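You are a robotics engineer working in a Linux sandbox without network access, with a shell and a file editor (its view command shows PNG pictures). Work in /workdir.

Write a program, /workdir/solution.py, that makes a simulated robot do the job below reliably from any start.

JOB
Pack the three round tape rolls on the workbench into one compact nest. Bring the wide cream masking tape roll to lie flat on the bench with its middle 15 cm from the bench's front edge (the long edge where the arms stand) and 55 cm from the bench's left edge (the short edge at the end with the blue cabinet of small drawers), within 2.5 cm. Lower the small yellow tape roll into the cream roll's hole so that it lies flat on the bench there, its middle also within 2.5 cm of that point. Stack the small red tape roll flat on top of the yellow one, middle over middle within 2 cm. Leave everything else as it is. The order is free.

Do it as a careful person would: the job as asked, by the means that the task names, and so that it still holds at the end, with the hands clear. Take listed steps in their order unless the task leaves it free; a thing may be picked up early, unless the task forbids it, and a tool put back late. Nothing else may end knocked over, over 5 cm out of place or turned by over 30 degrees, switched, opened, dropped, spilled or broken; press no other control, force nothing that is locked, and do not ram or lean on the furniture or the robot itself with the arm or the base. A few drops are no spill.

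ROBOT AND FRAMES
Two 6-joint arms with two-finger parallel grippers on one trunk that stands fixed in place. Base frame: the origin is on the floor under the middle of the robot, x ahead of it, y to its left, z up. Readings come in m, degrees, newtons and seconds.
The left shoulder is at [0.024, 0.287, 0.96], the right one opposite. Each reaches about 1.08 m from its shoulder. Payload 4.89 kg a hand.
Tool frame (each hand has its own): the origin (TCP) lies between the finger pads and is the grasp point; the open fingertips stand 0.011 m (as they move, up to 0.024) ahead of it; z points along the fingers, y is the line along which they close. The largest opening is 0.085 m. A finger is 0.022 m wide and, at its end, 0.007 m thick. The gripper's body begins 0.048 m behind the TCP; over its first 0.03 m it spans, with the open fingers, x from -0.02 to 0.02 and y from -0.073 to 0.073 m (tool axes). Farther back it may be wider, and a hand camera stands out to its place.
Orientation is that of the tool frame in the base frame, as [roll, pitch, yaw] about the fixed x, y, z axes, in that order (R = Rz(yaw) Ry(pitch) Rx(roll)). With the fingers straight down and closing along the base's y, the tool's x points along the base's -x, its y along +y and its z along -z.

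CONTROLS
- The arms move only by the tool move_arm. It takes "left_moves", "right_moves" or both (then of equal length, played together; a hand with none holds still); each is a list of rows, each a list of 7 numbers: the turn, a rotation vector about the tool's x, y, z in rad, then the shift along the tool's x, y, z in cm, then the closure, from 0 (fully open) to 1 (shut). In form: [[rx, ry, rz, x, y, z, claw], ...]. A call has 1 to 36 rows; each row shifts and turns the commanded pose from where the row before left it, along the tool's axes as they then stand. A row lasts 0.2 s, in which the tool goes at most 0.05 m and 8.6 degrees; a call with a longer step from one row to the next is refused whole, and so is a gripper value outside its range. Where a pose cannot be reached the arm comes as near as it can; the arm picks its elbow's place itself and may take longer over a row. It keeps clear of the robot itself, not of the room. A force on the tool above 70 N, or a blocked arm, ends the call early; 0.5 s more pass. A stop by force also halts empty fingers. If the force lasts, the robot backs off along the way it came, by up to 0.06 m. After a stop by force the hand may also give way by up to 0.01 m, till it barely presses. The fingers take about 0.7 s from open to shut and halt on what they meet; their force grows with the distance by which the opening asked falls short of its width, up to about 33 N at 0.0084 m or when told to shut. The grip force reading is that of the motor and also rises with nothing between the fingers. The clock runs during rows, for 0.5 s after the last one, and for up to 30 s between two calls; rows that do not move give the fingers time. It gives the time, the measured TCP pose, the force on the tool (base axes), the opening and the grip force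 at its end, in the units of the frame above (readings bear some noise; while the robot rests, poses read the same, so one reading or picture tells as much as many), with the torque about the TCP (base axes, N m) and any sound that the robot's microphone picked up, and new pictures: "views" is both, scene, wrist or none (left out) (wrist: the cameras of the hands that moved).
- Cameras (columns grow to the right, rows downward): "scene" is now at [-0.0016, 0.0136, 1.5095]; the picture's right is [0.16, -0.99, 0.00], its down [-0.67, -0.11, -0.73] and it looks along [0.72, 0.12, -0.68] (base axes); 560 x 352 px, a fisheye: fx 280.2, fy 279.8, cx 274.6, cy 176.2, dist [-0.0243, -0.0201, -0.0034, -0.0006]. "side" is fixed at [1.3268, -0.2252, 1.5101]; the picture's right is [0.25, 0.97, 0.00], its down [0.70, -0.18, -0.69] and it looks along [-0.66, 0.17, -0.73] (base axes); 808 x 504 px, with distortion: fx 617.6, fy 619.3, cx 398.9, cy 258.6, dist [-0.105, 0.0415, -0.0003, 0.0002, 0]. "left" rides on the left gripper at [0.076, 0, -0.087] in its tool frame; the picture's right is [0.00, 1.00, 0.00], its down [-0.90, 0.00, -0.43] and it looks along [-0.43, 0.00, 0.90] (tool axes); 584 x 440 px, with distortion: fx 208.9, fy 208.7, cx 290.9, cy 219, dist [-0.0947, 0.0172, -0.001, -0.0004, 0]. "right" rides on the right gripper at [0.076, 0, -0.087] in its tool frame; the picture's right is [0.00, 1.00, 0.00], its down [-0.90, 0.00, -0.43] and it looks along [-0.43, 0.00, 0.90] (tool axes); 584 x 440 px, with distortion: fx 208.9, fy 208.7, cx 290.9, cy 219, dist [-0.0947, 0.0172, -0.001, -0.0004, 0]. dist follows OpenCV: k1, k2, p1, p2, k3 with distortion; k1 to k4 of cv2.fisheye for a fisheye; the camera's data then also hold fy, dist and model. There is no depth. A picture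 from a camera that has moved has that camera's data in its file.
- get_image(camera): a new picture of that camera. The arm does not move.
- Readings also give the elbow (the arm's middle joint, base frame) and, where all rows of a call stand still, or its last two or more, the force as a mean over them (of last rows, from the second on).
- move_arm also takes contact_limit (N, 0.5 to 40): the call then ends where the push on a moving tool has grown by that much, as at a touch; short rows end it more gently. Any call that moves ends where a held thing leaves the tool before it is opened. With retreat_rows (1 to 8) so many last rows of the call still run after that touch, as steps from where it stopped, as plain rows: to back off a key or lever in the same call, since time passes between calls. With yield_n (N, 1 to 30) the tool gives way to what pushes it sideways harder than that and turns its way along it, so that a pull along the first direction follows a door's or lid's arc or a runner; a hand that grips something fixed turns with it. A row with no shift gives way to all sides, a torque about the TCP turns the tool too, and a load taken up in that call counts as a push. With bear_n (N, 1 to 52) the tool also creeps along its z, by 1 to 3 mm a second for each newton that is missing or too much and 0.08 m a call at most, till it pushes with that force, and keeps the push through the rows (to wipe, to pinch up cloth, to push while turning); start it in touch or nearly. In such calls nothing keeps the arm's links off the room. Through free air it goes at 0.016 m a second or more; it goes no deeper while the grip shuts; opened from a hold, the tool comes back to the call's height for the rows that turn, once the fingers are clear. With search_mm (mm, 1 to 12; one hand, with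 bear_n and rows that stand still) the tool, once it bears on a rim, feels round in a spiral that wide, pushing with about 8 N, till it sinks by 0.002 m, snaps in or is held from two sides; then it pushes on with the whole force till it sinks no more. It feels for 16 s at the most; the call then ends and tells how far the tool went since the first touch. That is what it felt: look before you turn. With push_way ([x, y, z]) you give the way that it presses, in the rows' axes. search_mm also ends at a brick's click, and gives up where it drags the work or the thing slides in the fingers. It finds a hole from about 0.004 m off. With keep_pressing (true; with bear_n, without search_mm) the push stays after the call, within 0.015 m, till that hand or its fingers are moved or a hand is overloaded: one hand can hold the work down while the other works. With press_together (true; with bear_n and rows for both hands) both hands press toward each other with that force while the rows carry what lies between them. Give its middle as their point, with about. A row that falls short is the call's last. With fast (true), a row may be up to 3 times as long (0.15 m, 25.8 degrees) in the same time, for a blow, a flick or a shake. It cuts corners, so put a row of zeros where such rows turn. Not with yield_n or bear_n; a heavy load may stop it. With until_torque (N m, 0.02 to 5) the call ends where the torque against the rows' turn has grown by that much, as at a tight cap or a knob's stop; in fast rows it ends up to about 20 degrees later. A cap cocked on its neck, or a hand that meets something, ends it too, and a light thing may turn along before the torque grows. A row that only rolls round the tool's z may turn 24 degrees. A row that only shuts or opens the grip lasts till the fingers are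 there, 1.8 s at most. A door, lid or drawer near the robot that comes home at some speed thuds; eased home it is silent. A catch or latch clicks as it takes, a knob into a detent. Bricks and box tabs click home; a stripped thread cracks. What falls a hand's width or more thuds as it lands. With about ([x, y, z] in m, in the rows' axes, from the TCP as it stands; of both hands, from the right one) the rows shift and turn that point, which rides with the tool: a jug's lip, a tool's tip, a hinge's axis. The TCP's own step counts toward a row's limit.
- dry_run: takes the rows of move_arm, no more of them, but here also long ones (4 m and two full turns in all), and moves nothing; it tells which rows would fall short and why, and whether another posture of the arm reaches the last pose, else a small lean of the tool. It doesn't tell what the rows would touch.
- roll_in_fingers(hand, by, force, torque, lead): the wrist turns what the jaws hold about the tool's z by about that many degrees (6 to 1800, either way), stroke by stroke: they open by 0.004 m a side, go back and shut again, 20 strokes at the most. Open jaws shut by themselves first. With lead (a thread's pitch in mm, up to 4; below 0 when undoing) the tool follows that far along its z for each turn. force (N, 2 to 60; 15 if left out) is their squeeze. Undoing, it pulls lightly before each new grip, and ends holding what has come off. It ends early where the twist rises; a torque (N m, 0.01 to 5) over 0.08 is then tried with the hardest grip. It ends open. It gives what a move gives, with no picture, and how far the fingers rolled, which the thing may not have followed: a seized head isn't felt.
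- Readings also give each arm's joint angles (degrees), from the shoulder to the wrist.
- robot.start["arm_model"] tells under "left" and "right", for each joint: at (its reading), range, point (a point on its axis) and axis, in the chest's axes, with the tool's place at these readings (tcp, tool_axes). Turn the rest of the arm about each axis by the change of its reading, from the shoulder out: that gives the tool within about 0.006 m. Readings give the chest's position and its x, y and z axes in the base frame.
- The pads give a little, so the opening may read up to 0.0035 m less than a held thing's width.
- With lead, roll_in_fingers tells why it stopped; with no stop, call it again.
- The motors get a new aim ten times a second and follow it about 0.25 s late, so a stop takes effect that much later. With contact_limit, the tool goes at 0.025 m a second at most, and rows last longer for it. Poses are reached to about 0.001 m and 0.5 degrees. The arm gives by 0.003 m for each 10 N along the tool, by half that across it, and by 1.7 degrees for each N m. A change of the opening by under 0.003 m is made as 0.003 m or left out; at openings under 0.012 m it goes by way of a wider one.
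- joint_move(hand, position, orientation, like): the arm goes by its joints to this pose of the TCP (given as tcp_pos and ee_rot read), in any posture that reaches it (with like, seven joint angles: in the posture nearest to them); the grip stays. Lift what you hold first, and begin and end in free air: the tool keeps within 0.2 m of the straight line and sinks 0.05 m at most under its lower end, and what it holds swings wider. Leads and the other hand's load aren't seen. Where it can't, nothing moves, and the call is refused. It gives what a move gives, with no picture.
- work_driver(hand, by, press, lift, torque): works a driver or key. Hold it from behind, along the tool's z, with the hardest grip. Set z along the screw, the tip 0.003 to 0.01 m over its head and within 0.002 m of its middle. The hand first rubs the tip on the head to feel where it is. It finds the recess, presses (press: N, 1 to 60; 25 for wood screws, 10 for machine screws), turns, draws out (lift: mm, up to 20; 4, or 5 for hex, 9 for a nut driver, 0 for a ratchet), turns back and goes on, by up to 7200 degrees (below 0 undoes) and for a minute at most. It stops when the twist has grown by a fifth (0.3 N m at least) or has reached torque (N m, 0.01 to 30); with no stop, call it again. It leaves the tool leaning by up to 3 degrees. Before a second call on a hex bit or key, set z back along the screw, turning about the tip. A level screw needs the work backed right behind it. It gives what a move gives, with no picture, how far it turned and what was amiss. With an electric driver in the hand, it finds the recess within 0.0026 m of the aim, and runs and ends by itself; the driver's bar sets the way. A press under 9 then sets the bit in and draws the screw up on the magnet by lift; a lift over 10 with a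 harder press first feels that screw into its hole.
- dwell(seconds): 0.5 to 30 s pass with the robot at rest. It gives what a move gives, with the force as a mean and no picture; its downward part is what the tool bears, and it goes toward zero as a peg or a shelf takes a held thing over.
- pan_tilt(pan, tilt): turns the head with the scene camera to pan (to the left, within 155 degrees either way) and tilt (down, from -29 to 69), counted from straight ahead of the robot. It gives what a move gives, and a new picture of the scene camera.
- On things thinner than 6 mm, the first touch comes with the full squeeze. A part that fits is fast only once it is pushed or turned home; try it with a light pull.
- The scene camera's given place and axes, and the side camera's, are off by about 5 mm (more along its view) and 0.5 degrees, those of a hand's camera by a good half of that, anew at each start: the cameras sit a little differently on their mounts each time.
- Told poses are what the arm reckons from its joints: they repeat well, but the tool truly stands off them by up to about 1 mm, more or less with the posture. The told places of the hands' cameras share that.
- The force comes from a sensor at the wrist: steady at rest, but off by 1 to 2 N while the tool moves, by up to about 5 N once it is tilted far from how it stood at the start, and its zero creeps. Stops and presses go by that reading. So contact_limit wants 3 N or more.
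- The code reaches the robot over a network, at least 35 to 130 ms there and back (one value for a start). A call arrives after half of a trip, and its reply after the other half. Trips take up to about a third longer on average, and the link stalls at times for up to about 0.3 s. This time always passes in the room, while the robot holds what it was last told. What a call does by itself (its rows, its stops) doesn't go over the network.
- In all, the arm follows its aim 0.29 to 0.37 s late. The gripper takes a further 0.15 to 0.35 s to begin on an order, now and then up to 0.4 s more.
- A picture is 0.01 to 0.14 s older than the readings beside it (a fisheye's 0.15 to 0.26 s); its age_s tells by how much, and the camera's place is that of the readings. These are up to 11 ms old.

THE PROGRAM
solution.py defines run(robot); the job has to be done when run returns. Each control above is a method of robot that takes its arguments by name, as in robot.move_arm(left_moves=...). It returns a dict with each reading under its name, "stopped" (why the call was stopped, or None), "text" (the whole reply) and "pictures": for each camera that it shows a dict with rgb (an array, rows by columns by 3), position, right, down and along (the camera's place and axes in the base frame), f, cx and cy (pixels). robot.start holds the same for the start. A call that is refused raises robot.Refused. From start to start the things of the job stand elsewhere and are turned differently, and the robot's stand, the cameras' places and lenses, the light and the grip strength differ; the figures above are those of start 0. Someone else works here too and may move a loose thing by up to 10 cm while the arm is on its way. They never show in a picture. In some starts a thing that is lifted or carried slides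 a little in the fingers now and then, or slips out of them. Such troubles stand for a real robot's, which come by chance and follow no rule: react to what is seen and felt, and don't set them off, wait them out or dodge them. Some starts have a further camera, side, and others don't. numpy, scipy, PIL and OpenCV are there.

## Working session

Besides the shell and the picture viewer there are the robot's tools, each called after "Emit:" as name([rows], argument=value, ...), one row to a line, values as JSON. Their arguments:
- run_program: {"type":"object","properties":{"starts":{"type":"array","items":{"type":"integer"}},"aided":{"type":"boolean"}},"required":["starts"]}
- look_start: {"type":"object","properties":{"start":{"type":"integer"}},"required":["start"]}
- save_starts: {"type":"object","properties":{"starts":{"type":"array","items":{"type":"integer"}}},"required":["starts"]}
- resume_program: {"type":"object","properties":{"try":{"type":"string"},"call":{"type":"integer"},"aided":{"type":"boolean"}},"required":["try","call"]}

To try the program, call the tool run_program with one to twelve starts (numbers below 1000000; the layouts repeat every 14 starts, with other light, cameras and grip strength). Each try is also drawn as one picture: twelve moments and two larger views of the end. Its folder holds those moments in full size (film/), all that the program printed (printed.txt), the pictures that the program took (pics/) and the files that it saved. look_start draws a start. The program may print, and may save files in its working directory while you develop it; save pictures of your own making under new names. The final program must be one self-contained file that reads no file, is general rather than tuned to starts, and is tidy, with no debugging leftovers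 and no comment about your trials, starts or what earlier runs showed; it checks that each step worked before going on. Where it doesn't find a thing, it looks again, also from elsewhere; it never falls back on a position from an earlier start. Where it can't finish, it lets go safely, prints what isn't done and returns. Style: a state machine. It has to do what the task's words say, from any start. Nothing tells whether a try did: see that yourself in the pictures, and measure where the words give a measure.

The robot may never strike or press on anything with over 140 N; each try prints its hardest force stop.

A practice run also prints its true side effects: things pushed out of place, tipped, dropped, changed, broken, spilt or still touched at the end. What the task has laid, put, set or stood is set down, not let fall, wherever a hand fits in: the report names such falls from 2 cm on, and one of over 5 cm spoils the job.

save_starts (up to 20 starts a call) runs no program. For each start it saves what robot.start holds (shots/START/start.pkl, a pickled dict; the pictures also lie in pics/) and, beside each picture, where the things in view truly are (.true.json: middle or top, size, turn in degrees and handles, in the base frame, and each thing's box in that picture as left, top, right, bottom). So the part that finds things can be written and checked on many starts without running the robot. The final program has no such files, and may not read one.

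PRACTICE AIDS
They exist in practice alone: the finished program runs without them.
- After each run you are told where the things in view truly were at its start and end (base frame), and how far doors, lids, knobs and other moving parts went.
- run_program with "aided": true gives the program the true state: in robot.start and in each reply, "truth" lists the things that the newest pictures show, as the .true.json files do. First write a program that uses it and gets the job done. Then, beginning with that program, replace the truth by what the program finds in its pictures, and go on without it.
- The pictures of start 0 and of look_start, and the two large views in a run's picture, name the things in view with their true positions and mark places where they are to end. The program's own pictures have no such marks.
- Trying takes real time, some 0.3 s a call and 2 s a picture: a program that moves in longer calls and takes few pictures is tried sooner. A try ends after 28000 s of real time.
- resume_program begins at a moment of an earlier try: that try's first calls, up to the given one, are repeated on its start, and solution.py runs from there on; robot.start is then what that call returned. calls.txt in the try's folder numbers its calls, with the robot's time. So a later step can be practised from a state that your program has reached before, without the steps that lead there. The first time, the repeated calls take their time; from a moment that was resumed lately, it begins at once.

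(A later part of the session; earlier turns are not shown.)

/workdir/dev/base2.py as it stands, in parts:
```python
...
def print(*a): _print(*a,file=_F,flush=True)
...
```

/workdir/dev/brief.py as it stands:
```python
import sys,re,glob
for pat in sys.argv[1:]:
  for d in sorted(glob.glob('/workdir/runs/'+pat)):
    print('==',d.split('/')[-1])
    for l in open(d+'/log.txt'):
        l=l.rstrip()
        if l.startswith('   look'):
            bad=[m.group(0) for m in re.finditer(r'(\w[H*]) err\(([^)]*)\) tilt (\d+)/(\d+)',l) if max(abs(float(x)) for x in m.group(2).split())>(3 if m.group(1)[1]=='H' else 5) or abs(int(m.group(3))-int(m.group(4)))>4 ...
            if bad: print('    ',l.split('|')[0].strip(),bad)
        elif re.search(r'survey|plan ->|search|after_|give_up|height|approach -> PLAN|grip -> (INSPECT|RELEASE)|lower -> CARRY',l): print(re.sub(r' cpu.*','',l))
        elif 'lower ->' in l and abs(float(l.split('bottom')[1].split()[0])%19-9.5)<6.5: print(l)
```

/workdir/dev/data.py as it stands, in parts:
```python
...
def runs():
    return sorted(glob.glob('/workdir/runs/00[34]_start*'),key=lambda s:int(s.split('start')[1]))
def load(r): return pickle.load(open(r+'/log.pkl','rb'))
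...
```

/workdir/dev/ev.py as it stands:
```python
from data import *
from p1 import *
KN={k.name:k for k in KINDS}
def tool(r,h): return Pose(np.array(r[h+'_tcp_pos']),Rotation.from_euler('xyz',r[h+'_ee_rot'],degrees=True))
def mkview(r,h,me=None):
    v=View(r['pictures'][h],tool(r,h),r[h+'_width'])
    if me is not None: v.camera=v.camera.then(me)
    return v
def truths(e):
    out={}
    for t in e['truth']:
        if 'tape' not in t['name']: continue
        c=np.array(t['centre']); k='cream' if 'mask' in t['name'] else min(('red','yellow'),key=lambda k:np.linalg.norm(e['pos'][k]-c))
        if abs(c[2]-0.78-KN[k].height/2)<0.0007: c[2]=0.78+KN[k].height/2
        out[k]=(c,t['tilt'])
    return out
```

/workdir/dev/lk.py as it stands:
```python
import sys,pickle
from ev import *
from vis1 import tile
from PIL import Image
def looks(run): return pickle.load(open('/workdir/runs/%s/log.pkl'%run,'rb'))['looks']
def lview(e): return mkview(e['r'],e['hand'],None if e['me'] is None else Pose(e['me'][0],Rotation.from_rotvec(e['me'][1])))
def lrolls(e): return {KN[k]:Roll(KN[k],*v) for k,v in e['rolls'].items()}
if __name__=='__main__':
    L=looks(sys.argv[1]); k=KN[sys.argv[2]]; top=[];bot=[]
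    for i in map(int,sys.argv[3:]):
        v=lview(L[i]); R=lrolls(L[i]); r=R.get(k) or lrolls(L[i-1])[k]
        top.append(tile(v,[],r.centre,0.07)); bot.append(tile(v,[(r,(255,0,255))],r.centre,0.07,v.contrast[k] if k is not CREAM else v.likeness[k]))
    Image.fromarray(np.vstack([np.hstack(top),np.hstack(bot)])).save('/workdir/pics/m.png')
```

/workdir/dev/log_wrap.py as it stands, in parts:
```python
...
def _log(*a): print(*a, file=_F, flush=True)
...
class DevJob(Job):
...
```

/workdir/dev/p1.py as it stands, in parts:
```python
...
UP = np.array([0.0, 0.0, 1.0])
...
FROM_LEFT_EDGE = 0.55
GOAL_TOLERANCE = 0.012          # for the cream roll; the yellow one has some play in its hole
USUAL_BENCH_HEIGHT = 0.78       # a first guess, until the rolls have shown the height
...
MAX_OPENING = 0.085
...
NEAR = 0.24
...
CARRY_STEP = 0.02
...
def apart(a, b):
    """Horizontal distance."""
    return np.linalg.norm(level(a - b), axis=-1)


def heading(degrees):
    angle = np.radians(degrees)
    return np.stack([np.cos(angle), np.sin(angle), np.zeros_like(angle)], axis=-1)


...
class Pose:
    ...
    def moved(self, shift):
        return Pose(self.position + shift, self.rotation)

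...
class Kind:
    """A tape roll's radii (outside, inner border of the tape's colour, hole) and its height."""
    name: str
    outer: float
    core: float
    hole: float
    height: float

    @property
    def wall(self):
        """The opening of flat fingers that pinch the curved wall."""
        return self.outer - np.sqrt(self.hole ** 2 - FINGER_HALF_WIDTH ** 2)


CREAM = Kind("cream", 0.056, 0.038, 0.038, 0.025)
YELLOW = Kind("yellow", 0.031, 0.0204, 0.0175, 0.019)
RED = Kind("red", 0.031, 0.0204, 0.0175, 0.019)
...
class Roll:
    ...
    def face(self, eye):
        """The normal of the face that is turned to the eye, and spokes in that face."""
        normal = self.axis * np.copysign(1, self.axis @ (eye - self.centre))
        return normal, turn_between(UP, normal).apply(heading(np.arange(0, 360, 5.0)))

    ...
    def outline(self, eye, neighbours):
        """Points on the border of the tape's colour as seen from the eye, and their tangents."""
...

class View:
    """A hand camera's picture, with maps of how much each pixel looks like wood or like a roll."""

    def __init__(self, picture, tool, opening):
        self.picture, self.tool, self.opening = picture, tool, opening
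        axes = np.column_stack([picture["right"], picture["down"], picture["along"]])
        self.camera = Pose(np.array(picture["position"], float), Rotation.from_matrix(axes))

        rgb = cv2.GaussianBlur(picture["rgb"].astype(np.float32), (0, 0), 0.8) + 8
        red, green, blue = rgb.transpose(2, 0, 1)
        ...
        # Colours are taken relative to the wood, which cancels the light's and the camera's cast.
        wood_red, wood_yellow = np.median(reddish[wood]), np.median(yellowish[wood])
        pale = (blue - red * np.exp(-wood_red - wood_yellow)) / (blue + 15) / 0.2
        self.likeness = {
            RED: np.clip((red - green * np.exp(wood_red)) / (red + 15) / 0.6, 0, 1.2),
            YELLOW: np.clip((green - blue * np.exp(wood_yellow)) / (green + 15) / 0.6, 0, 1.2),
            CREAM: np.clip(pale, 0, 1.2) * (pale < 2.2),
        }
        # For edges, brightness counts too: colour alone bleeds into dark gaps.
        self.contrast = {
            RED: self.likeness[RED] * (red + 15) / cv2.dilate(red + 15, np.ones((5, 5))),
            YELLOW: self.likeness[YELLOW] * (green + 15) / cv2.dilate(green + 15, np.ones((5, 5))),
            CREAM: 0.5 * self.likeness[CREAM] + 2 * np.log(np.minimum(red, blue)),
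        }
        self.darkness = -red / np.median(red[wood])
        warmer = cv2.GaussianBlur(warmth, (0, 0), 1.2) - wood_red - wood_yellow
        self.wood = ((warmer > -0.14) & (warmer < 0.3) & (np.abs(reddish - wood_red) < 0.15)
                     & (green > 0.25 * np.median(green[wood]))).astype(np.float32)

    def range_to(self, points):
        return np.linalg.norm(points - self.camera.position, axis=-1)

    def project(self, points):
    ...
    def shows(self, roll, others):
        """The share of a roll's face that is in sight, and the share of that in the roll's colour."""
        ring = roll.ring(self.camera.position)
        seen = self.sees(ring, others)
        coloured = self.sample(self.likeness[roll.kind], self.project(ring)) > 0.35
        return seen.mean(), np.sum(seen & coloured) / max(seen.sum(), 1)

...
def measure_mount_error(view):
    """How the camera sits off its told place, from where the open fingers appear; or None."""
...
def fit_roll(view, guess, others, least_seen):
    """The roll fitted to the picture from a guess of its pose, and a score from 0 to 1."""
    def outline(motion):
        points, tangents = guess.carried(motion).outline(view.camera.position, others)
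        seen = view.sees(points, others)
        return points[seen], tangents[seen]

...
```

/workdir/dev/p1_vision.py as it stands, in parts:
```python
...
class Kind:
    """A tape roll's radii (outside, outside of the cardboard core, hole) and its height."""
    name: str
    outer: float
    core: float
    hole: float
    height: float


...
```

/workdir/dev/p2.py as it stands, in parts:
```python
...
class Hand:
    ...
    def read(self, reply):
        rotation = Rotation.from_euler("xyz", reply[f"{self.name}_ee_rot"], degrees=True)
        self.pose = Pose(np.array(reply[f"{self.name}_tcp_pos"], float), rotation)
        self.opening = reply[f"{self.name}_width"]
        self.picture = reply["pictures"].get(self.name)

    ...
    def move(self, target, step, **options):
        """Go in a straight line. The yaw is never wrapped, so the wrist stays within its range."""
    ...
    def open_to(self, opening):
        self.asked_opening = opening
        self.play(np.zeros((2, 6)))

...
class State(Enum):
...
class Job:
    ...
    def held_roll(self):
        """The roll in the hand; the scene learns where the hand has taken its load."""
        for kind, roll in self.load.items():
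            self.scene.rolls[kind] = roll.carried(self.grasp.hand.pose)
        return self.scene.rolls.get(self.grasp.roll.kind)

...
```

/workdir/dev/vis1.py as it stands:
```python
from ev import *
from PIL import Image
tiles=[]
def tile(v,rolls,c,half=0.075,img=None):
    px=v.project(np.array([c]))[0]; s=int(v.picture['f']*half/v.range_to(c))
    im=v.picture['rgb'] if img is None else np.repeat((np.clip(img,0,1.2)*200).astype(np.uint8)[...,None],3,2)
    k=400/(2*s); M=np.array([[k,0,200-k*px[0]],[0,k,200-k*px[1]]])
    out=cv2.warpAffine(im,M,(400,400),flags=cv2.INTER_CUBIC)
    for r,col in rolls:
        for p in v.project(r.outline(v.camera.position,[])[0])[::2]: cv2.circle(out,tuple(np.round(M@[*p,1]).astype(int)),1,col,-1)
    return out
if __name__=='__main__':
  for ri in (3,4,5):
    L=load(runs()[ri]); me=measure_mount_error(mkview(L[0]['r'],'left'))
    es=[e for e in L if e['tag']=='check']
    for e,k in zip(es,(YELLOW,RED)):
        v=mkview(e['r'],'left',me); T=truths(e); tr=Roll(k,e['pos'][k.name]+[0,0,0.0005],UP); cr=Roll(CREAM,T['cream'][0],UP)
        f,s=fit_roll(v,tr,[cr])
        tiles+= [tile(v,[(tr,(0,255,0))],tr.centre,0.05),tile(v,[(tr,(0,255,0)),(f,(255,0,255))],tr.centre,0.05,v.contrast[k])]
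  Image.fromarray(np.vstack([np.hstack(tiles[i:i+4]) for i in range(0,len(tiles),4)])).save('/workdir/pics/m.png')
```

```bash
cd /workdir; head -12 runs/007_start2/log.txt | cut -c1-170; head -10 runs/007_start10/log.txt | cut -c1-170;  head -8 runs/007_start5/log.txt | cut -c1-170; sed -n 28,44p runs/007_start0/log.txt | cut -c1-170; cd dev; cat > full.py <<'E'
from lk import *
ims=[]
for a in sys.argv[1:]:
    run,i=a.split(':'); e=looks(run)[int(i)]; v=lview(e); im=v.picture['rgb'].copy()
    for r in lrolls(e).values():
        for p in v.project(r.outline(v.camera.position,[])[0])[::3]:
            if np.all(np.abs(p)<2000): cv2.circle(im,tuple(np.round(p).astype(int)),1,(255,0,255),-1)
    cv2.putText(im,a,(4,14),0,0.5,(0,255,0)); ims.append(im)
while len(ims)%3: ims.append(ims[0]*0)
Image.fromarray(np.vstack([np.hstack(ims[i:i+3]) for i in range(0,len(ims),3)])).save('/workdir/pics/m.png')
E
python3 full.py 007_start2:3 007_start2:4 007_start10:4 007_start5:0 007_start0:14 007_start0:15
```

```text
   look 0 r (779.7 -149.8 1000.0) w85.1 | r* err(2.6 -2.5 0.5) tilt 0/0 | y* err(2.8 -0.5 0.5) tilt 0/0 | c* err(1.6 -2.5 4.3) tilt 0/0
   look 1 l (760.0 520.6 1003.4) w85.1 | r | y | c
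   look 2 l (752.3 546.6 1003.8) w85.1 | r | y | c
14.9 survey -> PLAN goal [0.78098336 0.19614374 0.        ] height 0.7838 cpu 0.3
14.9 plan -> APPROACH left cream NEST at (807.6 6.5 796.3) ang [-119.   -0.   -0.] w 20 open 43 cpu 0.3
   look 3 l (768.1 29.2 887.5) w43.2 | r | y | c* err(2.4 3.5 4.3) tilt 0/0
   look 4 l (768.3 34.6 847.1) w43.2 | r | y | c
25.2 approach -> PLAN  cpu 0.8
25.2 plan -> SEARCH  cpu 0.0
   look 5 l (731.4 69.3 903.0) w85.1 | r | y | c* err(-0.6 1.3 1.1) tilt 0/0
33.2 search -> PLAN  cpu 0.1
33.2 plan -> APPROACH left cream NEST at (805.4 10.3 793.1) ang [-29.  -0.  -0.] w 20 open 43 cpu 0.3
   look 0 r (780.3 -149.6 999.8) w85.1 | r* err(-3.5 2.2 0.5) tilt 0/0 | y* err(-2.9 0.5 0.5) tilt 0/0 | c* err(-2.2 -2.2 1.9) tilt 0/0
   look 1 l (760.3 520.1 1000.5) w85.1 | r | y | c
   look 2 l (750.3 594.4 1002.7) w85.1 | r | y | c
12.0 survey -> PLAN goal [0.7791635  0.24655555 0.        ] height 0.7814 cpu 0.3
12.0 plan -> APPROACH left cream NEST at (812.8 47.8 793.9) ang [-116.   -0.   -0.] w 20 open 43 cpu 0.3
   look 3 l (771.8 69.0 882.7) w42.3 | r | y | c* err(1.4 -1.4 0.4) tilt 0/0
   look 4 l (775.5 69.3 843.3) w42.3 | r | y
22.1 approach -> PLAN  cpu 0.1
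22.1 plan -> SEARCH  cpu 0.0
   look 5 l (738.6 103.2 899.1) w85.1 | r | y | c* err(0.4 -0.1 0.4) tilt 0/0
   look 0 r (779.8 -149.6 999.7) w85.2 | r* err(0.8 0.5 0.5) tilt 0/0 | y* err(0.4 1.0 0.5) tilt 0/0
   look 1 l (759.5 519.6 1000.3) w85.2 | r | y
   look 2 l (800.1 600.0 999.9) w85.2 | r | y
12.3 survey -> PLAN goal [0.83171082 0.24981957 0.        ] height 0.7800 cpu 0.3
12.3 plan -> SEARCH  cpu 0.0
   look 3 r (744.2 -115.9 1000.3) w85.2 | r* err(0.8 0.5 0.5) tilt 0/0 | y* err(0.4 1.0 0.5) tilt 0/0
   look 4 l (744.0 183.3 999.5) w85.2 | r | y | c* err(-1.6 0.5 1.4) tilt 0/0
23.9 search -> PLAN  cpu 0.2
68.0 carry -> CARRY  cpu 0.1
   look 13 r (810.3 0.5 840.2) w61.6 | r | yH err(-0.3 -0.5 -1.1) tilt 0/0 | c
71.6 carry -> CARRY  cpu 0.3
71.6 carry -> LOWER  cpu 0.0
     stop stopped in row 12 (right hand): the forc F [-0.2, 0.6, 1.5] w 0.0616
74.9 lower -> RELEASE bottom -0.7 cpu 0.0
76.4 release -> INSPECT  cpu 0.0
   look 14 r (810.7 1.1 900.2) w85.1 | r | y* err(-0.7 -0.7 0.3) tilt 0/0 | c
80.9 inspect -> PLAN  cpu 0.1
80.9 plan -> APPROACH left yellow NEST at (810.3 0.3 789.3) ang [-29.  -0.  -0.] w 17 open 35 cpu 0.3
   look 15 l (820.6 19.2 886.5) w35.5 | r | y* err(-0.0 -0.6 0.3) tilt 0/0 | c* err(0.5 -0.7 0.3) tilt 0/0
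   look 16 l (822.4 20.6 846.2) w35.5 | r | c* err(0.5 -0.7 0.3) tilt 0/0
93.9 approach -> PLAN  cpu 0.1
93.9 plan -> SEARCH  cpu 0.0
   look 17 l (786.2 54.4 900.3) w85.1 | r | c* err(0.5 -0.7 0.3) tilt 0/0
   look 18 r (744.1 -115.6 1000.4) w85.1 | r* err(-0.4 -0.7 0.3) tilt 0/0 | c | y* err(-1.8 -0.9 0.3) tilt 0/0
105.8 search -> PLAN  cpu 0.2
```

View /workdir/pics/m.png

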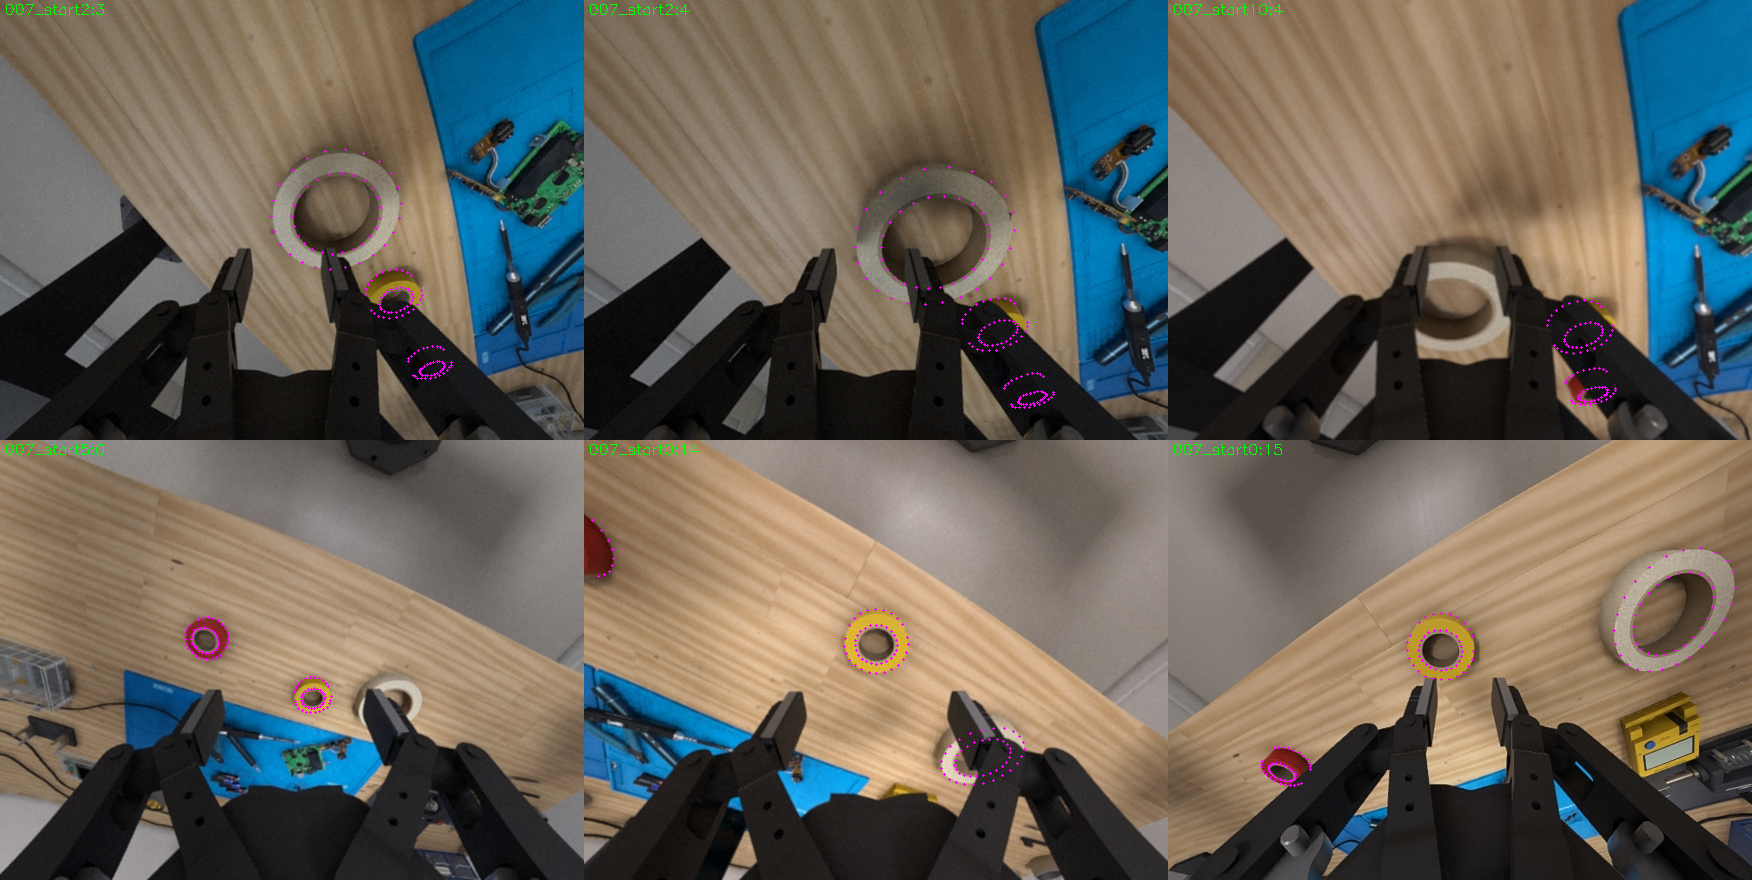

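```bash
cd /workdir/dev; cat > vis2.py <<'E'
from lk import *
rows=[]
for a in sys.argv[1:]:
    run,i=a.split(':'); e=looks(run)[int(i)]; v=lview(e)
    c=[np.array(t['centre']) for t in e['r']['truth'] if t['name']=='masking tape'][0]+[0,0,0.0005]; tr=Roll(CREAM,c,UP)
    f,s=fit_roll(v,tr,[],0.3); print(a,(f.centre-c).round(4),round(f.tilt,1),round(s,2))
    m=v.contrast[CREAM]; m=(m-np.median(m[v.wood>0]))*0.5+0.4
    rows.append(np.hstack([tile(v,[],c,0.075),tile(v,[(tr,(0,255,0))],c,0.075),tile(v,[],c,0.075,v.likeness[CREAM]),tile(v,[(f,(255,0,255))],c,0.075,m)]))
Image.fromarray(np.vstack(rows)).save('/workdir/pics/m.png')
E
python3 vis2.py 007_start2:3 007_start2:4 007_start2:5
```

```text
007_start2:3 [0.0024 0.0027 0.0021] 3.8 0.74
007_start2:4 [0.0027 0.0033 0.002 ] 3.0 0.58
007_start2:5 [-0.0006  0.0013  0.0006] 0.6 0.95
```

View /workdir/pics/m.png

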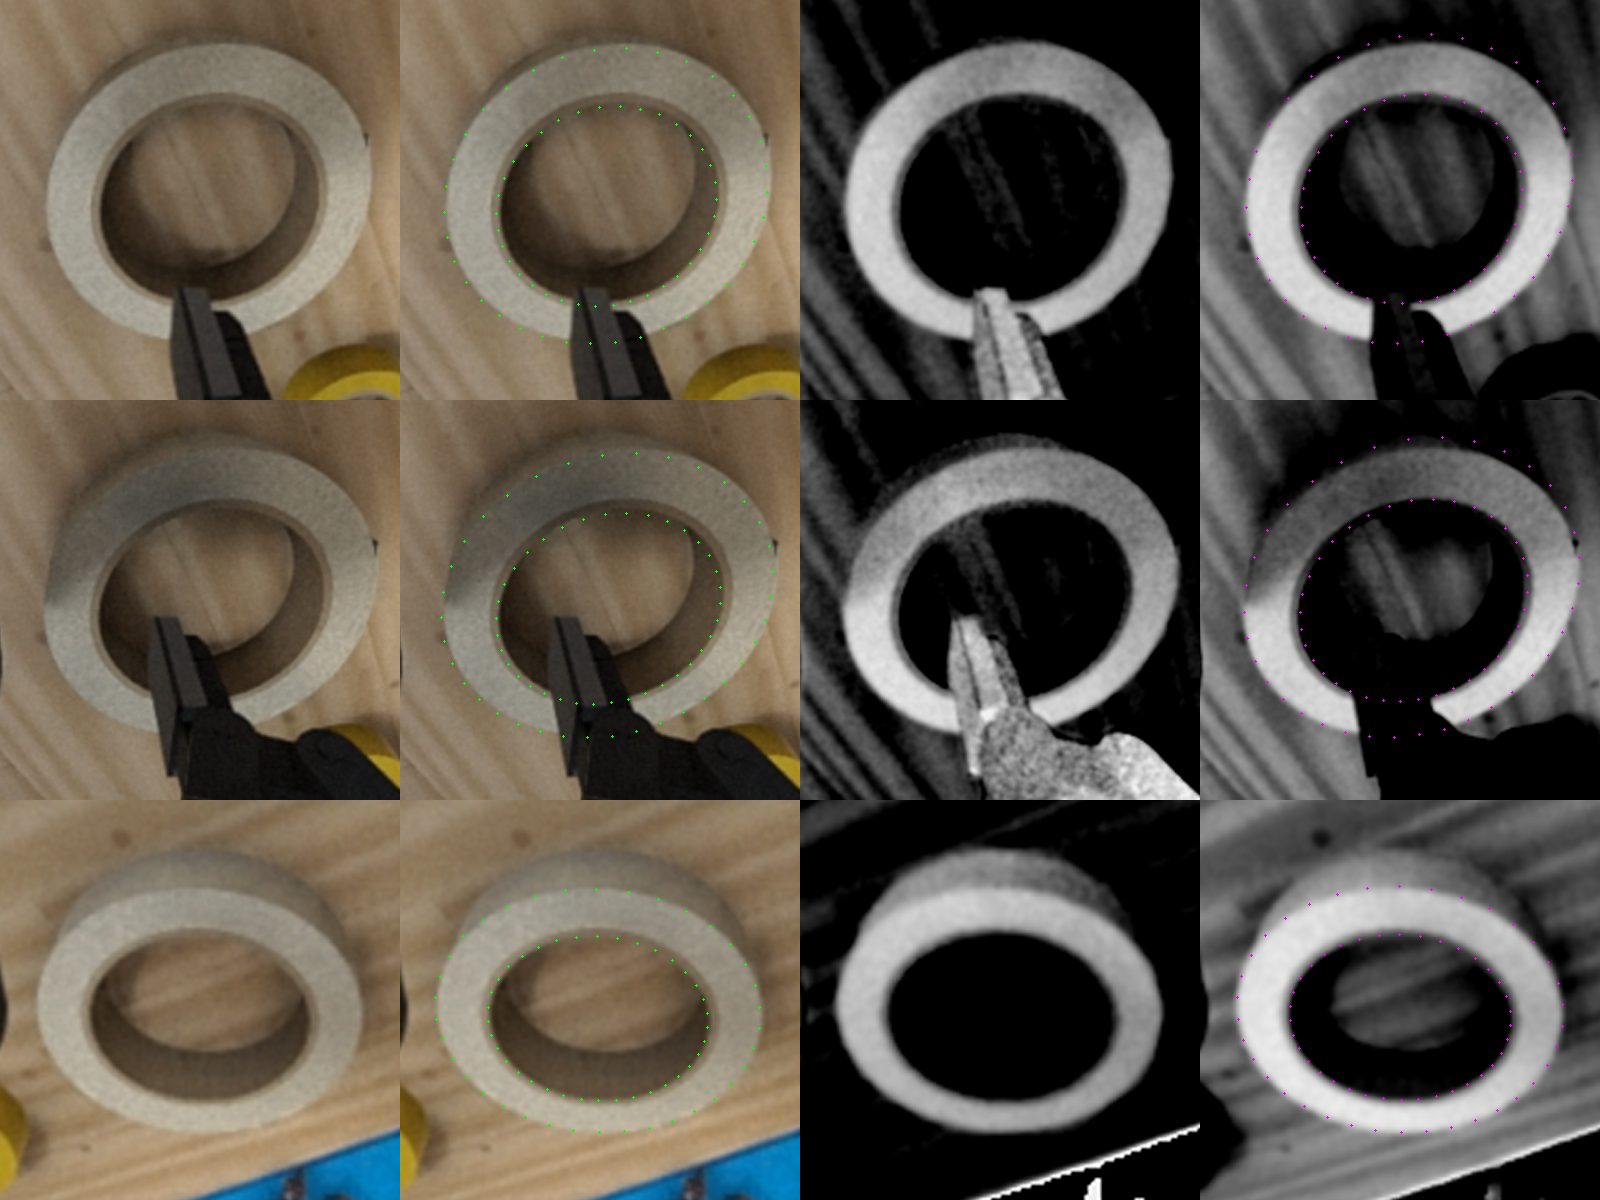

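```bash
cd /workdir/dev; cat > ev_cream.py <<'E'
from lk import *
import p1, collections, glob
data=[]
def add(v,tr,oth,held,name):
    if v.range_to(tr.centre)>0.4 or v.shows(tr,oth)[0]<0.55: return
    data.append((v,tr,oth,'held' if held else 'near' if v.range_to(tr.centre)<NEAR else 'far',name))
for r in runs():
    L=load(r); me={h:measure_mount_error(mkview(L[0]['r'],h)) for h in('left','right')}
    for i,e in enumerate(L):
      for h in me:
        if h not in e['r']['pictures'] or e['tag'] not in('hover','low','up','check','lifted','carried','survey','gripped'): continue
        T=truths(e)
        if 'cream' not in T: continue
        add(mkview(e['r'],h,me[h]),Roll(CREAM,T['cream'][0],UP),[Roll(KN[o],c,UP) for o,(c,t) in T.items() if o!='cream'],T['cream'][0][2]>0.8,(r[-7:],i))
for d in sorted(glob.glob('/workdir/runs/00[6-9]_*/log.pkl')+glob.glob('/workdir/runs/01[0-9]_*/log.pkl')):
  run=d.split('/')[-2]
  for i,e in enumerate(looks(run)):
    t=[t for t in e['r'].get('truth') or [] if t['name']=='masking tape']
    if not t or t[0]['tilt']>1: continue
    c=np.array(t[0]['centre'])+[0,0,0.0004]
    add(lview(e),Roll(CREAM,c,UP),[r for k,r in lrolls(e).items() if k is not CREAM],c[2]>0.8,(run,i))
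def mk(full):
    def outline(self,eye,nb):
        normal,spokes=self.face(eye); kind=self.kind; tg=np.cross(normal,spokes); lift=normal*kind.height/2
        wall=spokes@(eye-self.centre)>kind.outer; sharp=~wall|full
        return np.vstack([(self.centre+spokes*kind.outer+lift)[sharp],self.centre+spokes*kind.core+lift]),np.vstack([tg[sharp],-tg])
    return outline
def maps(v,mode):
    R,G,B=(cv2.GaussianBlur(v.picture['rgb'].astype(np.float32),(0,0),0.8)+8).transpose(2,0,1)
    p=v.likeness[CREAM]; w=np.minimum(B,R)
    if mode=='a': return p
    if mode=='e': return p*0.5+2*np.log(w)
    if mode=='g': return p+np.log(w)
    if mode=='h': return p+0.5*np.log(w)
    n=int(mode[1:]); rel=w/cv2.dilate(w,np.ones((n,n)))
    if mode[0]=='d': return p*rel
    if mode[0]=='q': return p*rel**2
    if mode[0]=='c': return np.minimum(p,0.8)/0.8*rel**3
    if mode[0]=='f': return np.clip(p,0.3,0.9)*rel*1.5
import sys
for spec in sys.argv[1:]:
    mode,full,core=spec.split(','); full=full=='1'; core=float(core)
    Roll.outline=mk(full); K=replace(CREAM,core=core); out=collections.defaultdict(list); bad=[]
    for v,tr,oth,key,name in data:
        v.contrast[K]=maps(v,mode); v.likeness[K]=v.likeness[CREAM]; roll,s=fit_roll(v,Roll(K,tr.centre+[0.003,-0.002,0.002],UP),oth,0.3)
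        e=[apart(roll.centre,tr.centre)*1e3,(roll.centre-tr.centre)[2]*1e3,roll.tilt,s]; out[key].append(e)
        if key!='far' and (s<0.78 or e[0]>3 or e[2]>3): bad.append(name)
    print(spec,'bad',len(bad),bad[:3])
    for h,o in sorted(out.items()): print(f"    {h} {len(o)} med {np.median(o,0).round(2)} p98 {np.percentile(np.abs(o)[:,:3],98,axis=0).round(1)} s2 {np.percentile(np.array(o)[:,3],2):.2f}")
E
python3 ev_cream.py e,1,.038 e,0,.038 a,0,.0394 g,0,.039 g,1,.039 d5,0,.0396 d9,0,.0396 q9,1,.0398 c9,1,.0398 c13,1,.0398 f9,1,.0394
```

```text
e,1,.038 bad 2 [('007_start2', 3), ('007_start2', 4)]
    far 29 med [1.37 0.16 0.52 0.96] p98 [4.4 3.3 1.2] s2 0.85
    near 115 med [0.78 0.15 0.59 0.93] p98 [1.9 0.9 1.9] s2 0.80
e,0,.038 bad 5 [('007_start10', 3), ('007_start2', 3), ('007_start2', 4)]
    far 29 med [ 1.67 -0.23  1.    0.97] p98 [8.5 4.8 2.7] s2 0.79
    near 115 med [0.8  0.15 0.68 0.98] p98 [1.8 1.4 3.7] s2 0.76
a,0,.0394 bad 12 [('_start2', 5), ('_start2', 44), ('_start5', 46)]
    far 29 med [ 2.12 -0.68  0.92  0.96] p98 [7.2 5.  2.4] s2 0.81
    near 115 med [0.96 0.43 1.67 0.9 ] p98 [2.6 2.4 3.6] s2 0.72
g,0,.039 bad 18 [('_start0', 8), ('_start2', 5), ('_start3', 5)]
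    far 29 med [ 1.82 -1.59  1.41  0.97] p98 [8.6 4.4 2.5] s2 0.80
    near 115 med [ 1.07 -0.87  1.34  0.94] p98 [2.7 1.8 3.8] s2 0.68
g,1,.039 bad 16 [('_start2', 5), ('_start3', 4), ('_start3', 5)]
    far 29 med [ 2.15 -1.05  0.69  0.95] p98 [4.4 3.4 1.2] s2 0.72
    near 115 med [ 0.9  -0.88  1.14  0.88] p98 [2.6 2.  3.3] s2 0.59
d5,0,.0396 bad 3 [('007_start2', 4), ('007_start2', 19), ('007_start2', 21)]
    far 29 med [2.36 1.41 0.56 0.98] p98 [6.5 4.3 1.2] s2 0.93
    near 115 med [1.54 1.72 0.64 0.97] p98 [3.1 2.8 1.6] s2 0.88
d9,0,.0396 bad 3 [('007_start2', 4), ('007_start2', 19), ('007_start2', 21)]
    far 29 med [2.31 1.55 0.53 0.98] p98 [6.1 4.  1.2] s2 0.94
    near 115 med [1.5  1.67 0.57 0.99] p98 [3.  2.7 1.5] s2 0.90
q9,1,.0398 bad 0 []
    far 29 med [2.32 1.39 0.29 0.99] p98 [3.8 3.  0.7] s2 0.96
    near 115 med [1.36 1.52 0.4  1.  ] p98 [2.3 2.3 0.9] s2 0.95
c9,1,.0398 bad 0 []
    far 29 med [2.13 1.34 0.4  0.98] p98 [3.5 2.9 0.8] s2 0.95
    near 115 med [1.32 1.42 0.42 0.99] p98 [2.3 2.3 1. ] s2 0.91
c13,1,.0398 bad 0 []
    far 29 med [2.19 1.33 0.41 0.99] p98 [3.6 3.  0.8] s2 0.94
    near 115 med [1.33 1.44 0.39 0.99] p98 [2.3 2.3 1. ] s2 0.93
f9,1,.0394 bad 0 []
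    far 29 med [2.7  1.45 0.38 0.97] p98 [6.1 4.1 1.1] s2 0.92
    near 115 med [1.35 1.38 0.5  0.95] p98 [2.5 2.4 1.4] s2 0.84
```

```bash
cd /workdir/dev; sed -i 's/<0.55: return/<0.42: return/' ev_cream.py; python3 ev_cream.py q9,1,.0404 q9,1,.0409 q9,1,.0414 q5,1,.0409 q7,1,.0409
```

```text
q9,1,.0404 bad 3 [('006_start0', 7), ('007_start10', 9), ('007_start10', 10)]
    far 54 med [ 1.53 -0.17  0.38  1.  ] p98 [6.3 3.9 0.9] s2 0.96
    held 31 med [1.15 0.4  0.62 0.87] p98 [3.2 3.7 2.2] s2 0.72
    near 168 med [0.94 0.61 0.37 0.99] p98 [1.9 1.3 1. ] s2 0.94
q9,1,.0409 bad 0 []
    far 54 med [ 1.35 -0.38  0.33  1.  ] p98 [9.  4.9 0.7] s2 0.96
    held 31 med [1.   0.11 0.55 0.87] p98 [1.7 1.2 1.2] s2 0.79
    near 168 med [ 0.81 -0.04  0.31  0.99] p98 [1.7 1.  0.8] s2 0.95
q9,1,.0414 bad 2 [('007_start10', 9), ('007_start10', 10)]
    far 54 med [ 2.04 -0.6   0.34  1.  ] p98 [11.6  6.4  1.2] s2 0.96
    held 31 med [0.82 0.02 0.75 0.87] p98 [1.9 1.  1.5] s2 0.78
    near 168 med [ 0.85 -0.69  0.3   0.99] p98 [1.8 1.7 0.8] s2 0.94
q5,1,.0409 bad 2 [('007_start10', 9), ('007_start10', 10)]
    far 54 med [ 1.41 -0.32  0.31  0.99] p98 [6.8 4.9 0.7] s2 0.97
    held 31 med [1.05 0.17 0.55 0.87] p98 [4.1 5.8 3.9] s2 0.68
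    near 168 med [0.82 0.07 0.3  0.99] p98 [1.7 0.9 0.7] s2 0.95
q7,1,.0409 bad 1 [('006_start0', 7)]
    far 54 med [ 1.37 -0.3   0.33  0.99] p98 [8.1 4.9 0.8] s2 0.96
    held 31 med [1.01 0.1  0.57 0.87] p98 [2.3 1.5 1.4] s2 0.76
    near 168 med [ 0.81 -0.02  0.3   0.99] p98 [1.7 0.9 0.8] s2 0.95
```

```bash
cd /workdir; python3 - <<'E'
s=open('dev/p1.py').read()
a=s.index("        # For edges, brightness counts too"); b=s.index("        self.darkness =")
s=s[:a]+'''        # For edges, brightness counts too: colour alone bleeds into dark gaps and onto walls.
        self.contrast = {
            RED: self.likeness[RED] * against_brightest(red + 15, 5),
            YELLOW: self.likeness[YELLOW] * against_brightest(green + 15, 5),
            CREAM: self.likeness[CREAM] * against_brightest(np.minimum(red, blue), 9) ** 2,
        }
'''+s[b:]
s=s.replace('''class View:
''','''def against_brightest(image, size):
    """Each pixel as a share of the brightest one near it."""
    return image / cv2.dilate(image, np.ones((size, size)))


class View:
''')
s=s.replace('Kind("cream", 0.056, 0.038, 0.038, 0.025)','Kind("cream", 0.056, 0.0408, 0.038, 0.025)')
s=s.replace("GOAL_TOLERANCE = 0.012 ","GOAL_TOLERANCE = 0.010 ")
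s=s.replace("(outside, inner border of the tape's colour, hole)","(outside, outside of the cardboard core, hole)")
open('dev/p1.py','w').write(s)
E
cat > dev/stress_drop.py <<'E'

_rng = np.random.default_rng(int(_time.time() * 1000) % 2**31)
_drops = {YELLOW: 4, RED: 4}
_lower0 = DevJob.lower
def _lower(self):
    k = self.grasp.roll.kind
    if self.for_the_nest and _drops.get(k, 0) > 0:
        _drops[k] -= 1
        d, a = _rng.choice([_rng.uniform(0.011, 0.03), _rng.uniform(0.03, 0.08)], p=[0.55, 0.45]), _rng.uniform(0, 360)
        hand = self.grasp.hand
        hand.move(hand.pose.moved(d * heading(a)), CARRY_STEP); self.held_roll()
        self.load = {}
        hand.open_to(min(MAX_OPENING, self.grasp.width + 0.008))
        ts = [(t['centre'], round(t['tilt'])) for t in self.robot.truth if 'tape' in t['name']]
        _log('after_DROP', k.name, 'off %.0f dir %.0f' % (d * 1e3, a))
        return State.INSPECT
    return _lower0(self)
DevJob.lower = _lower
_inspect0 = DevJob.inspect
def _inspect(self):
    s = _inspect0(self); k = self.grasp.roll.kind; r = self.scene.rolls.get(k); c = self.scene.rolls.get(CREAM)
    _log('after_inspect', k.name, 'look', len(_LOOKS) - 1, 'est', r and c and 'off %.0f base %.0f tilt %.0f' % (1e3 * apart(r.centre, c.centre), 1e3 * (r.base - self.scene.height), r.tilt),
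         'true', [(round(1e3 * (t['centre'][2] - 0.7895)), round(t['tilt'])) for t in self.robot.truth if t['name'] == 'insulating tape'])
    return s
DevJob.inspect = _inspect
MAX_PLANS = 70
E
cat dev/p1.py dev/p2.py dev/log_wrap.py dev/stress_drop.py > solution.py
```

```text
(no output)
```

Emit:
run_program(starts=[1,4], aided=true)

```text
start 1: the program ran to its end; ended at 313 s after 203 calls; force stops 0; side effects: none; picture: runs/008_start1/film.png
truly, at the start (base frame, m): masking tape middle [0.864, 0.033, 0.792], turned 4.0 degrees; workbench front strip top [0.855, -0.05, 0.78], turned -90.0 degrees; insulating tape middle [0.86, -0.088, 0.789], turned 108.0 degrees; insulating tape middle [0.876, -0.229, 0.789], turned -126.0 degrees; solder wire dispenser middle [1.026, 0.394, 0.788], turned -87.0 degrees; tester key middle [1.045, 0.216, 0.807], slid to -0.0 (shut 0.0, open 0.002); parts tester middle [1.064, 0.24, 0.793], turned -90.0 degrees
truly, at the end (base frame, m): masking tape middle [0.879, 0.249, 0.792], turned 2.0 degrees; workbench front strip top [0.855, -0.05, 0.78], turned -90.0 degrees; insulating tape middle [0.88, 0.246, 0.789], turned 81.0 degrees; insulating tape middle [0.88, 0.248, 0.808], turned -133.0 degrees; tester key middle [1.045, 0.216, 0.807], slid to -0.0 (shut 0.0, open 0.002); solder wire dispenser middle [1.026, 0.394, 0.788], turned -87.0 degrees; parts tester middle [1.064, 0.24, 0.793], turned -90.0 degrees; brown power board middle [1.041, 0.015, 0.792], turned to -0.0 degrees (shut -12.0, open 35.0); brown headphone board middle [1.07, 0.052, 0.786], turned to 0.0 degrees (shut -30.0, open 30.0); four-wire ribbon middle [1.058, 0.021, 0.788], turned to 0.0 degrees (shut -35.0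, open 5.0); solder chamber middle [1.161, 0.339, 0.801], turned 90.0 degrees
truly, parts that move: tester key slides from 0 (shut) to 2 (open) mm: -0 at the start, -0 to -0 on the way, -0 at the end; brown power board turns from -12 (shut) to 35 (open) degrees: -0 at the start, -0 to -0 on the way, -0 at the end; four-wire ribbon turns from -35 (shut) to 5 (open) degrees: 0 at the start, 0 to 0 on the way, 0 at the end; brown headphone board turns from -30 (shut) to 30 (open) degrees: 0 at the start, 0 to 0 on the way, 0 at the end; nippers handle turns from 0 (shut) to 21 (open) degrees: -0 at the start, -0 to -0 on the way, -0 at the end; screwdriver bit turns from 0 (shut) to 360 (open) degrees: -0 at the start, -0 to -0 on the way, -0 at the end; volume wheel turns from 0 (shut) to 240 (open) degrees: -0 at the start, -0 to -0 on the way, -0 at the end; tweezers leg turns from 0 (shut) to 4 (open) degrees: -0 at the start, -0 to -0 on the way, -0 at the end
The red roll: it is not seen where it was.
Done: the three rolls are nested at the goal.

start 4: the program ran to its end; ended at 378 s after 252 calls; force stops 0; side effects: none; picture: runs/008_start4/film.png
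truly, at the start (base frame, m): masking tape middle [0.871, 0.029, 0.792], turned 27.0 degrees; workbench front strip top [0.805, -0.05, 0.78], turned -90.0 degrees; insulating tape middle [0.866, -0.122, 0.789], turned 142.0 degrees; insulating tape middle [0.89, -0.318, 0.789], turned 3.0 degrees
truly, at the end (base frame, m): masking tape middle [0.835, 0.252, 0.792], turned 24.0 degrees; workbench front strip top [0.805, -0.05, 0.78], turned -90.0 degrees; insulating tape middle [0.833, 0.245, 0.789], turned 137.0 degrees; insulating tape middle [0.907, 0.237, 0.804], turned 1.0 degrees; solder wire dispenser middle [0.976, 0.394, 0.788], turned -87.0 degrees; tweezers leg middle [0.963, 0.592, 0.783], turned to -0.0 degrees (shut 0.0, open 4.0); tweezers middle [0.968, 0.581, 0.783], turned -86.0 degrees
truly, parts that move: tweezers leg turns from 0 (shut) to 4 (open) degrees: -0 at the start, -0 to -0 on the way, -0 at the end; brown power board turns from -12 (shut) to 35 (open) degrees: -0 at the start, -0 to -0 on the way, -0 at the end; four-wire ribbon turns from -35 (shut) to 5 (open) degrees: 0 at the start, 0 to 0 on the way, 0 at the end; brown headphone board turns from -30 (shut) to 30 (open) degrees: 0 at the start, 0 to 0 on the way, 0 at the end; nippers handle turns from 0 (shut) to 21 (open) degrees: -0 at the start, -0 to -0 on the way, -0 at the end; volume wheel turns from 0 (shut) to 240 (open) degrees: -0 at the start, -0 to -0 on the way, -0 at the end; tester spring contact slides from 0 (shut) to 2 (open) mm: -0 at the start, -0 to -0 on the way, -0 at the end; tester key slides from 0 (shut) to 2 (open) mm: -0 at the start, -0 to -0 on the way, -0 at the end
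The cream roll: it is not seen where it was.
No hand can take the red roll as it seems to lie; looking again.
No hand can take the red roll as it seems to lie; looking again.
No hand can take the red roll as it seems to lie; looking again.
No hand can take the red roll as it seems to lie; looking again.
No hand can take the red roll as it seems to lie; looking again.
Not done: the red roll is not stacked on the yellow one.
```

```bash
cd /workdir; python3 dev/brief.py '008_*' | cut -c1-150
```

```text
== 008_start1
14.0 survey -> PLAN goal [0.8787 0.2497 0.    ] height 0.7786
14.0 plan -> APPROACH left cream NEST at (862.4 34.5 791.1) ang [-56.  -0.  -0.] w 20 open 43
after_inspect cream look 8 est off 0 base 0 tilt 0 true [(0, 0), (0, 0)]
45.4 plan -> APPROACH right yellow aside at (858.0 -87.7 789.5) ang [23. -0. -0.] w 62 open 85
after_inspect yellow look 14 est off 252 base 0 tilt 0 true [(0, 0), (0, 0)]
76.7 plan -> APPROACH left yellow NEST at (799.2 9.8 789.9) ang [-29.  -0.  -0.] w 17 open 35
after_DROP yellow off 31 dir 195
after_inspect yellow look 20 est off 28 base 24 tilt 1 true [(24, 0), (0, 0)]
110.3 plan -> APPROACH left yellow NEST at (849.7 243.8 814.0) ang [-43.   1.  -1.] w 17 open 35
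after_DROP yellow off 14 dir 295
after_inspect yellow look 26 est off 5 base 0 tilt 0 true [(0, 0), (0, 0)]
135.2 plan -> APPROACH right red aside at (875.1 -228.7 789.9) ang [13. -0. -0.] w 62 open 85
146.5 approach -> PLAN 
146.5 plan -> SEARCH 
151.6 search -> PLAN 
151.6 plan -> APPROACH right red aside at (899.0 -148.3 789.9) ang [18. -0. -0.] w 62 open 85
after_inspect red look 35 est off 259 base 0 tilt 0 true [(0, 0), (0, 0)]
178.7 plan -> APPROACH left red NEST at (809.4 -0.6 789.9) ang [-29.  -0.  -0.] w 62 open 85
after_DROP red off 20 dir 344
after_inspect red look 41 est off 18 base 24 tilt 10 true [(0, 0), (24, 11)]
212.7 plan -> APPROACH left red NEST at (894.8 241.3 813.9) ang [33.  7.  7.] w 62 open 85
after_DROP red off 21 dir 289
after_inspect red look 47 est off 16 base 22 tilt 7 true [(0, 0), (23, 9)]
238.0 plan -> APPROACH left red NEST at (883.4 234.6 812.6) ang [2. 2. 6.] w 62 open 85
after_DROP red off 20 dir 19
after_inspect red look 53 est off 14 base 22 tilt 9 true [(0, 0), (23, 8)]
261.3 plan -> APPROACH left red NEST at (891.9 253.4 812.7) ang [-12.   8.  -4.] w 62 open 85
after_DROP red off 24 dir 96
after_inspect red look 59 est off 19 base 24 tilt 12 true [(0, 0), (24, 13)]
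284.3 plan -> APPROACH left red NEST at (877.2 268.5 813.9) ang [-55. -10.  -6.] w 62 open 85
after_inspect red look 65 est off 1 base 20 tilt 1 true [(0, 0), (19, 0)]
310.6 plan -> WITHDRAW 
height 0.7805272657851804
== 008_start4
12.2 survey -> PLAN goal [0.8315 0.2499 0.    ] height 0.7800
12.2 plan -> SEARCH 
18.1 search -> PLAN 
18.1 plan -> APPROACH left cream NEST at (872.2 29.5 790.1) ang [34. -0. -0.] w 20 open 43
28.9 approach -> PLAN 
28.9 plan -> SEARCH 
35.5 search -> PLAN 
35.5 plan -> APPROACH left cream NEST at (893.9 97.9 792.2) ang [-66.  -0.  -0.] w 20 open 43
after_inspect cream look 12 est off 0 base 0 tilt 0 true [(0, 0), (0, 0)]
65.4 plan -> APPROACH right yellow aside at (865.4 -123.0 789.5) ang [20. -0. -0.] w 62 open 85
after_inspect yellow look 18 est off 256 base 0 tilt 0 true [(0, 0), (0, 0)]
96.4 plan -> APPROACH left yellow NEST at (779.5 -0.9 789.5) ang [-30.  -0.  -0.] w 17 open 35
after_DROP yellow off 46 dir 199
after_inspect yellow look 24 est off 42 base 25 tilt 1 true [(24, 0), (0, 0)]
128.5 plan -> APPROACH left yellow NEST at (793.4 235.9 814.4) ang [-14.   0.  -0.] w 17 open 35
after_DROP yellow off 28 dir 336
after_inspect yellow look 30 est off 27 base 25 tilt 0 true [(24, 0), (0, 0)]
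151.6 plan -> APPROACH left yellow NEST at (859.3 241.0 814.3) ang [32. -0.  0.] w 17 open 35
after_DROP yellow off 32 dir 61
after_inspect yellow look 36 est off 33 base 24 tilt 1 true [(24, 0), (0, 0)]
177.0 plan -> APPROACH left yellow NEST at (847.2 279.1 813.9) ang [-10.   1.  -0.] w 17 open 35
after_DROP yellow off 45 dir 134
after_inspect yellow look 42 est off 45 base 25 tilt 0 true [(24, 0), (0, 0)]
199.9 plan -> APPROACH left yellow NEST at (801.4 280.6 814.1) ang [-11.   0.   0.] w 17 open 35
after_inspect yellow look 48 est off 7 base 0 tilt 0 true [(0, 0), (0, 0)]
227.4 plan -> APPROACH right red aside at (889.7 -318.8 789.5) ang [ 7. -0. -0.] w 62 open 85
after_inspect red look 54 est off 258 base 0 tilt 0 true [(0, 0), (0, 0)]
261.9 plan -> APPROACH left red NEST at (780.0 -0.5 789.5) ang [-30.  -0.  -0.] w 62 open 85
after_DROP red off 75 dir 224
after_inspect red look 60 est off 82 base 12 tilt 26 true [(0, 0), (13, 26)]
293.5 plan -> APPROACH left red NEST at (776.6 192.8 801.7) ang [ -6.  19. -18.] w 62 open 85
after_DROP red off 46 dir 295
after_inspect red look 66 est off 50 base 25 tilt 1 true [(0, 0), (24, 0)]
318.0 plan -> APPROACH left red NEST at (853.1 205.9 814.1) ang [-15.  -0.  -1.] w 62 open 85
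after_DROP red off 20 dir 166
after_inspect red look 72 est off 17 base 23 tilt 9 true [(0, 0), (24, 10)]
340.6 plan -> APPROACH left red NEST at (816.9 253.1 812.9) ang [-73.  -4.   8.] w 62 open 85
after_DROP red off 47 dir 350
after_inspect red look 78 est off 75 base 13 tilt 32 true [(0, 0), (15, 32)]
366.8 plan -> SEARCH 
369.1 search -> PLAN 
369.1 plan -> SEARCH 
371.3 search -> PLAN 
371.3 plan -> SEARCH 
373.5 search -> PLAN 
373.5 plan -> SEARCH 
375.8 search -> PLAN 
375.8 plan -> SEARCH 
375.8 search -> GIVE_UP 
378.5 give_up -> DONE 
height 0.7800723245753458
```

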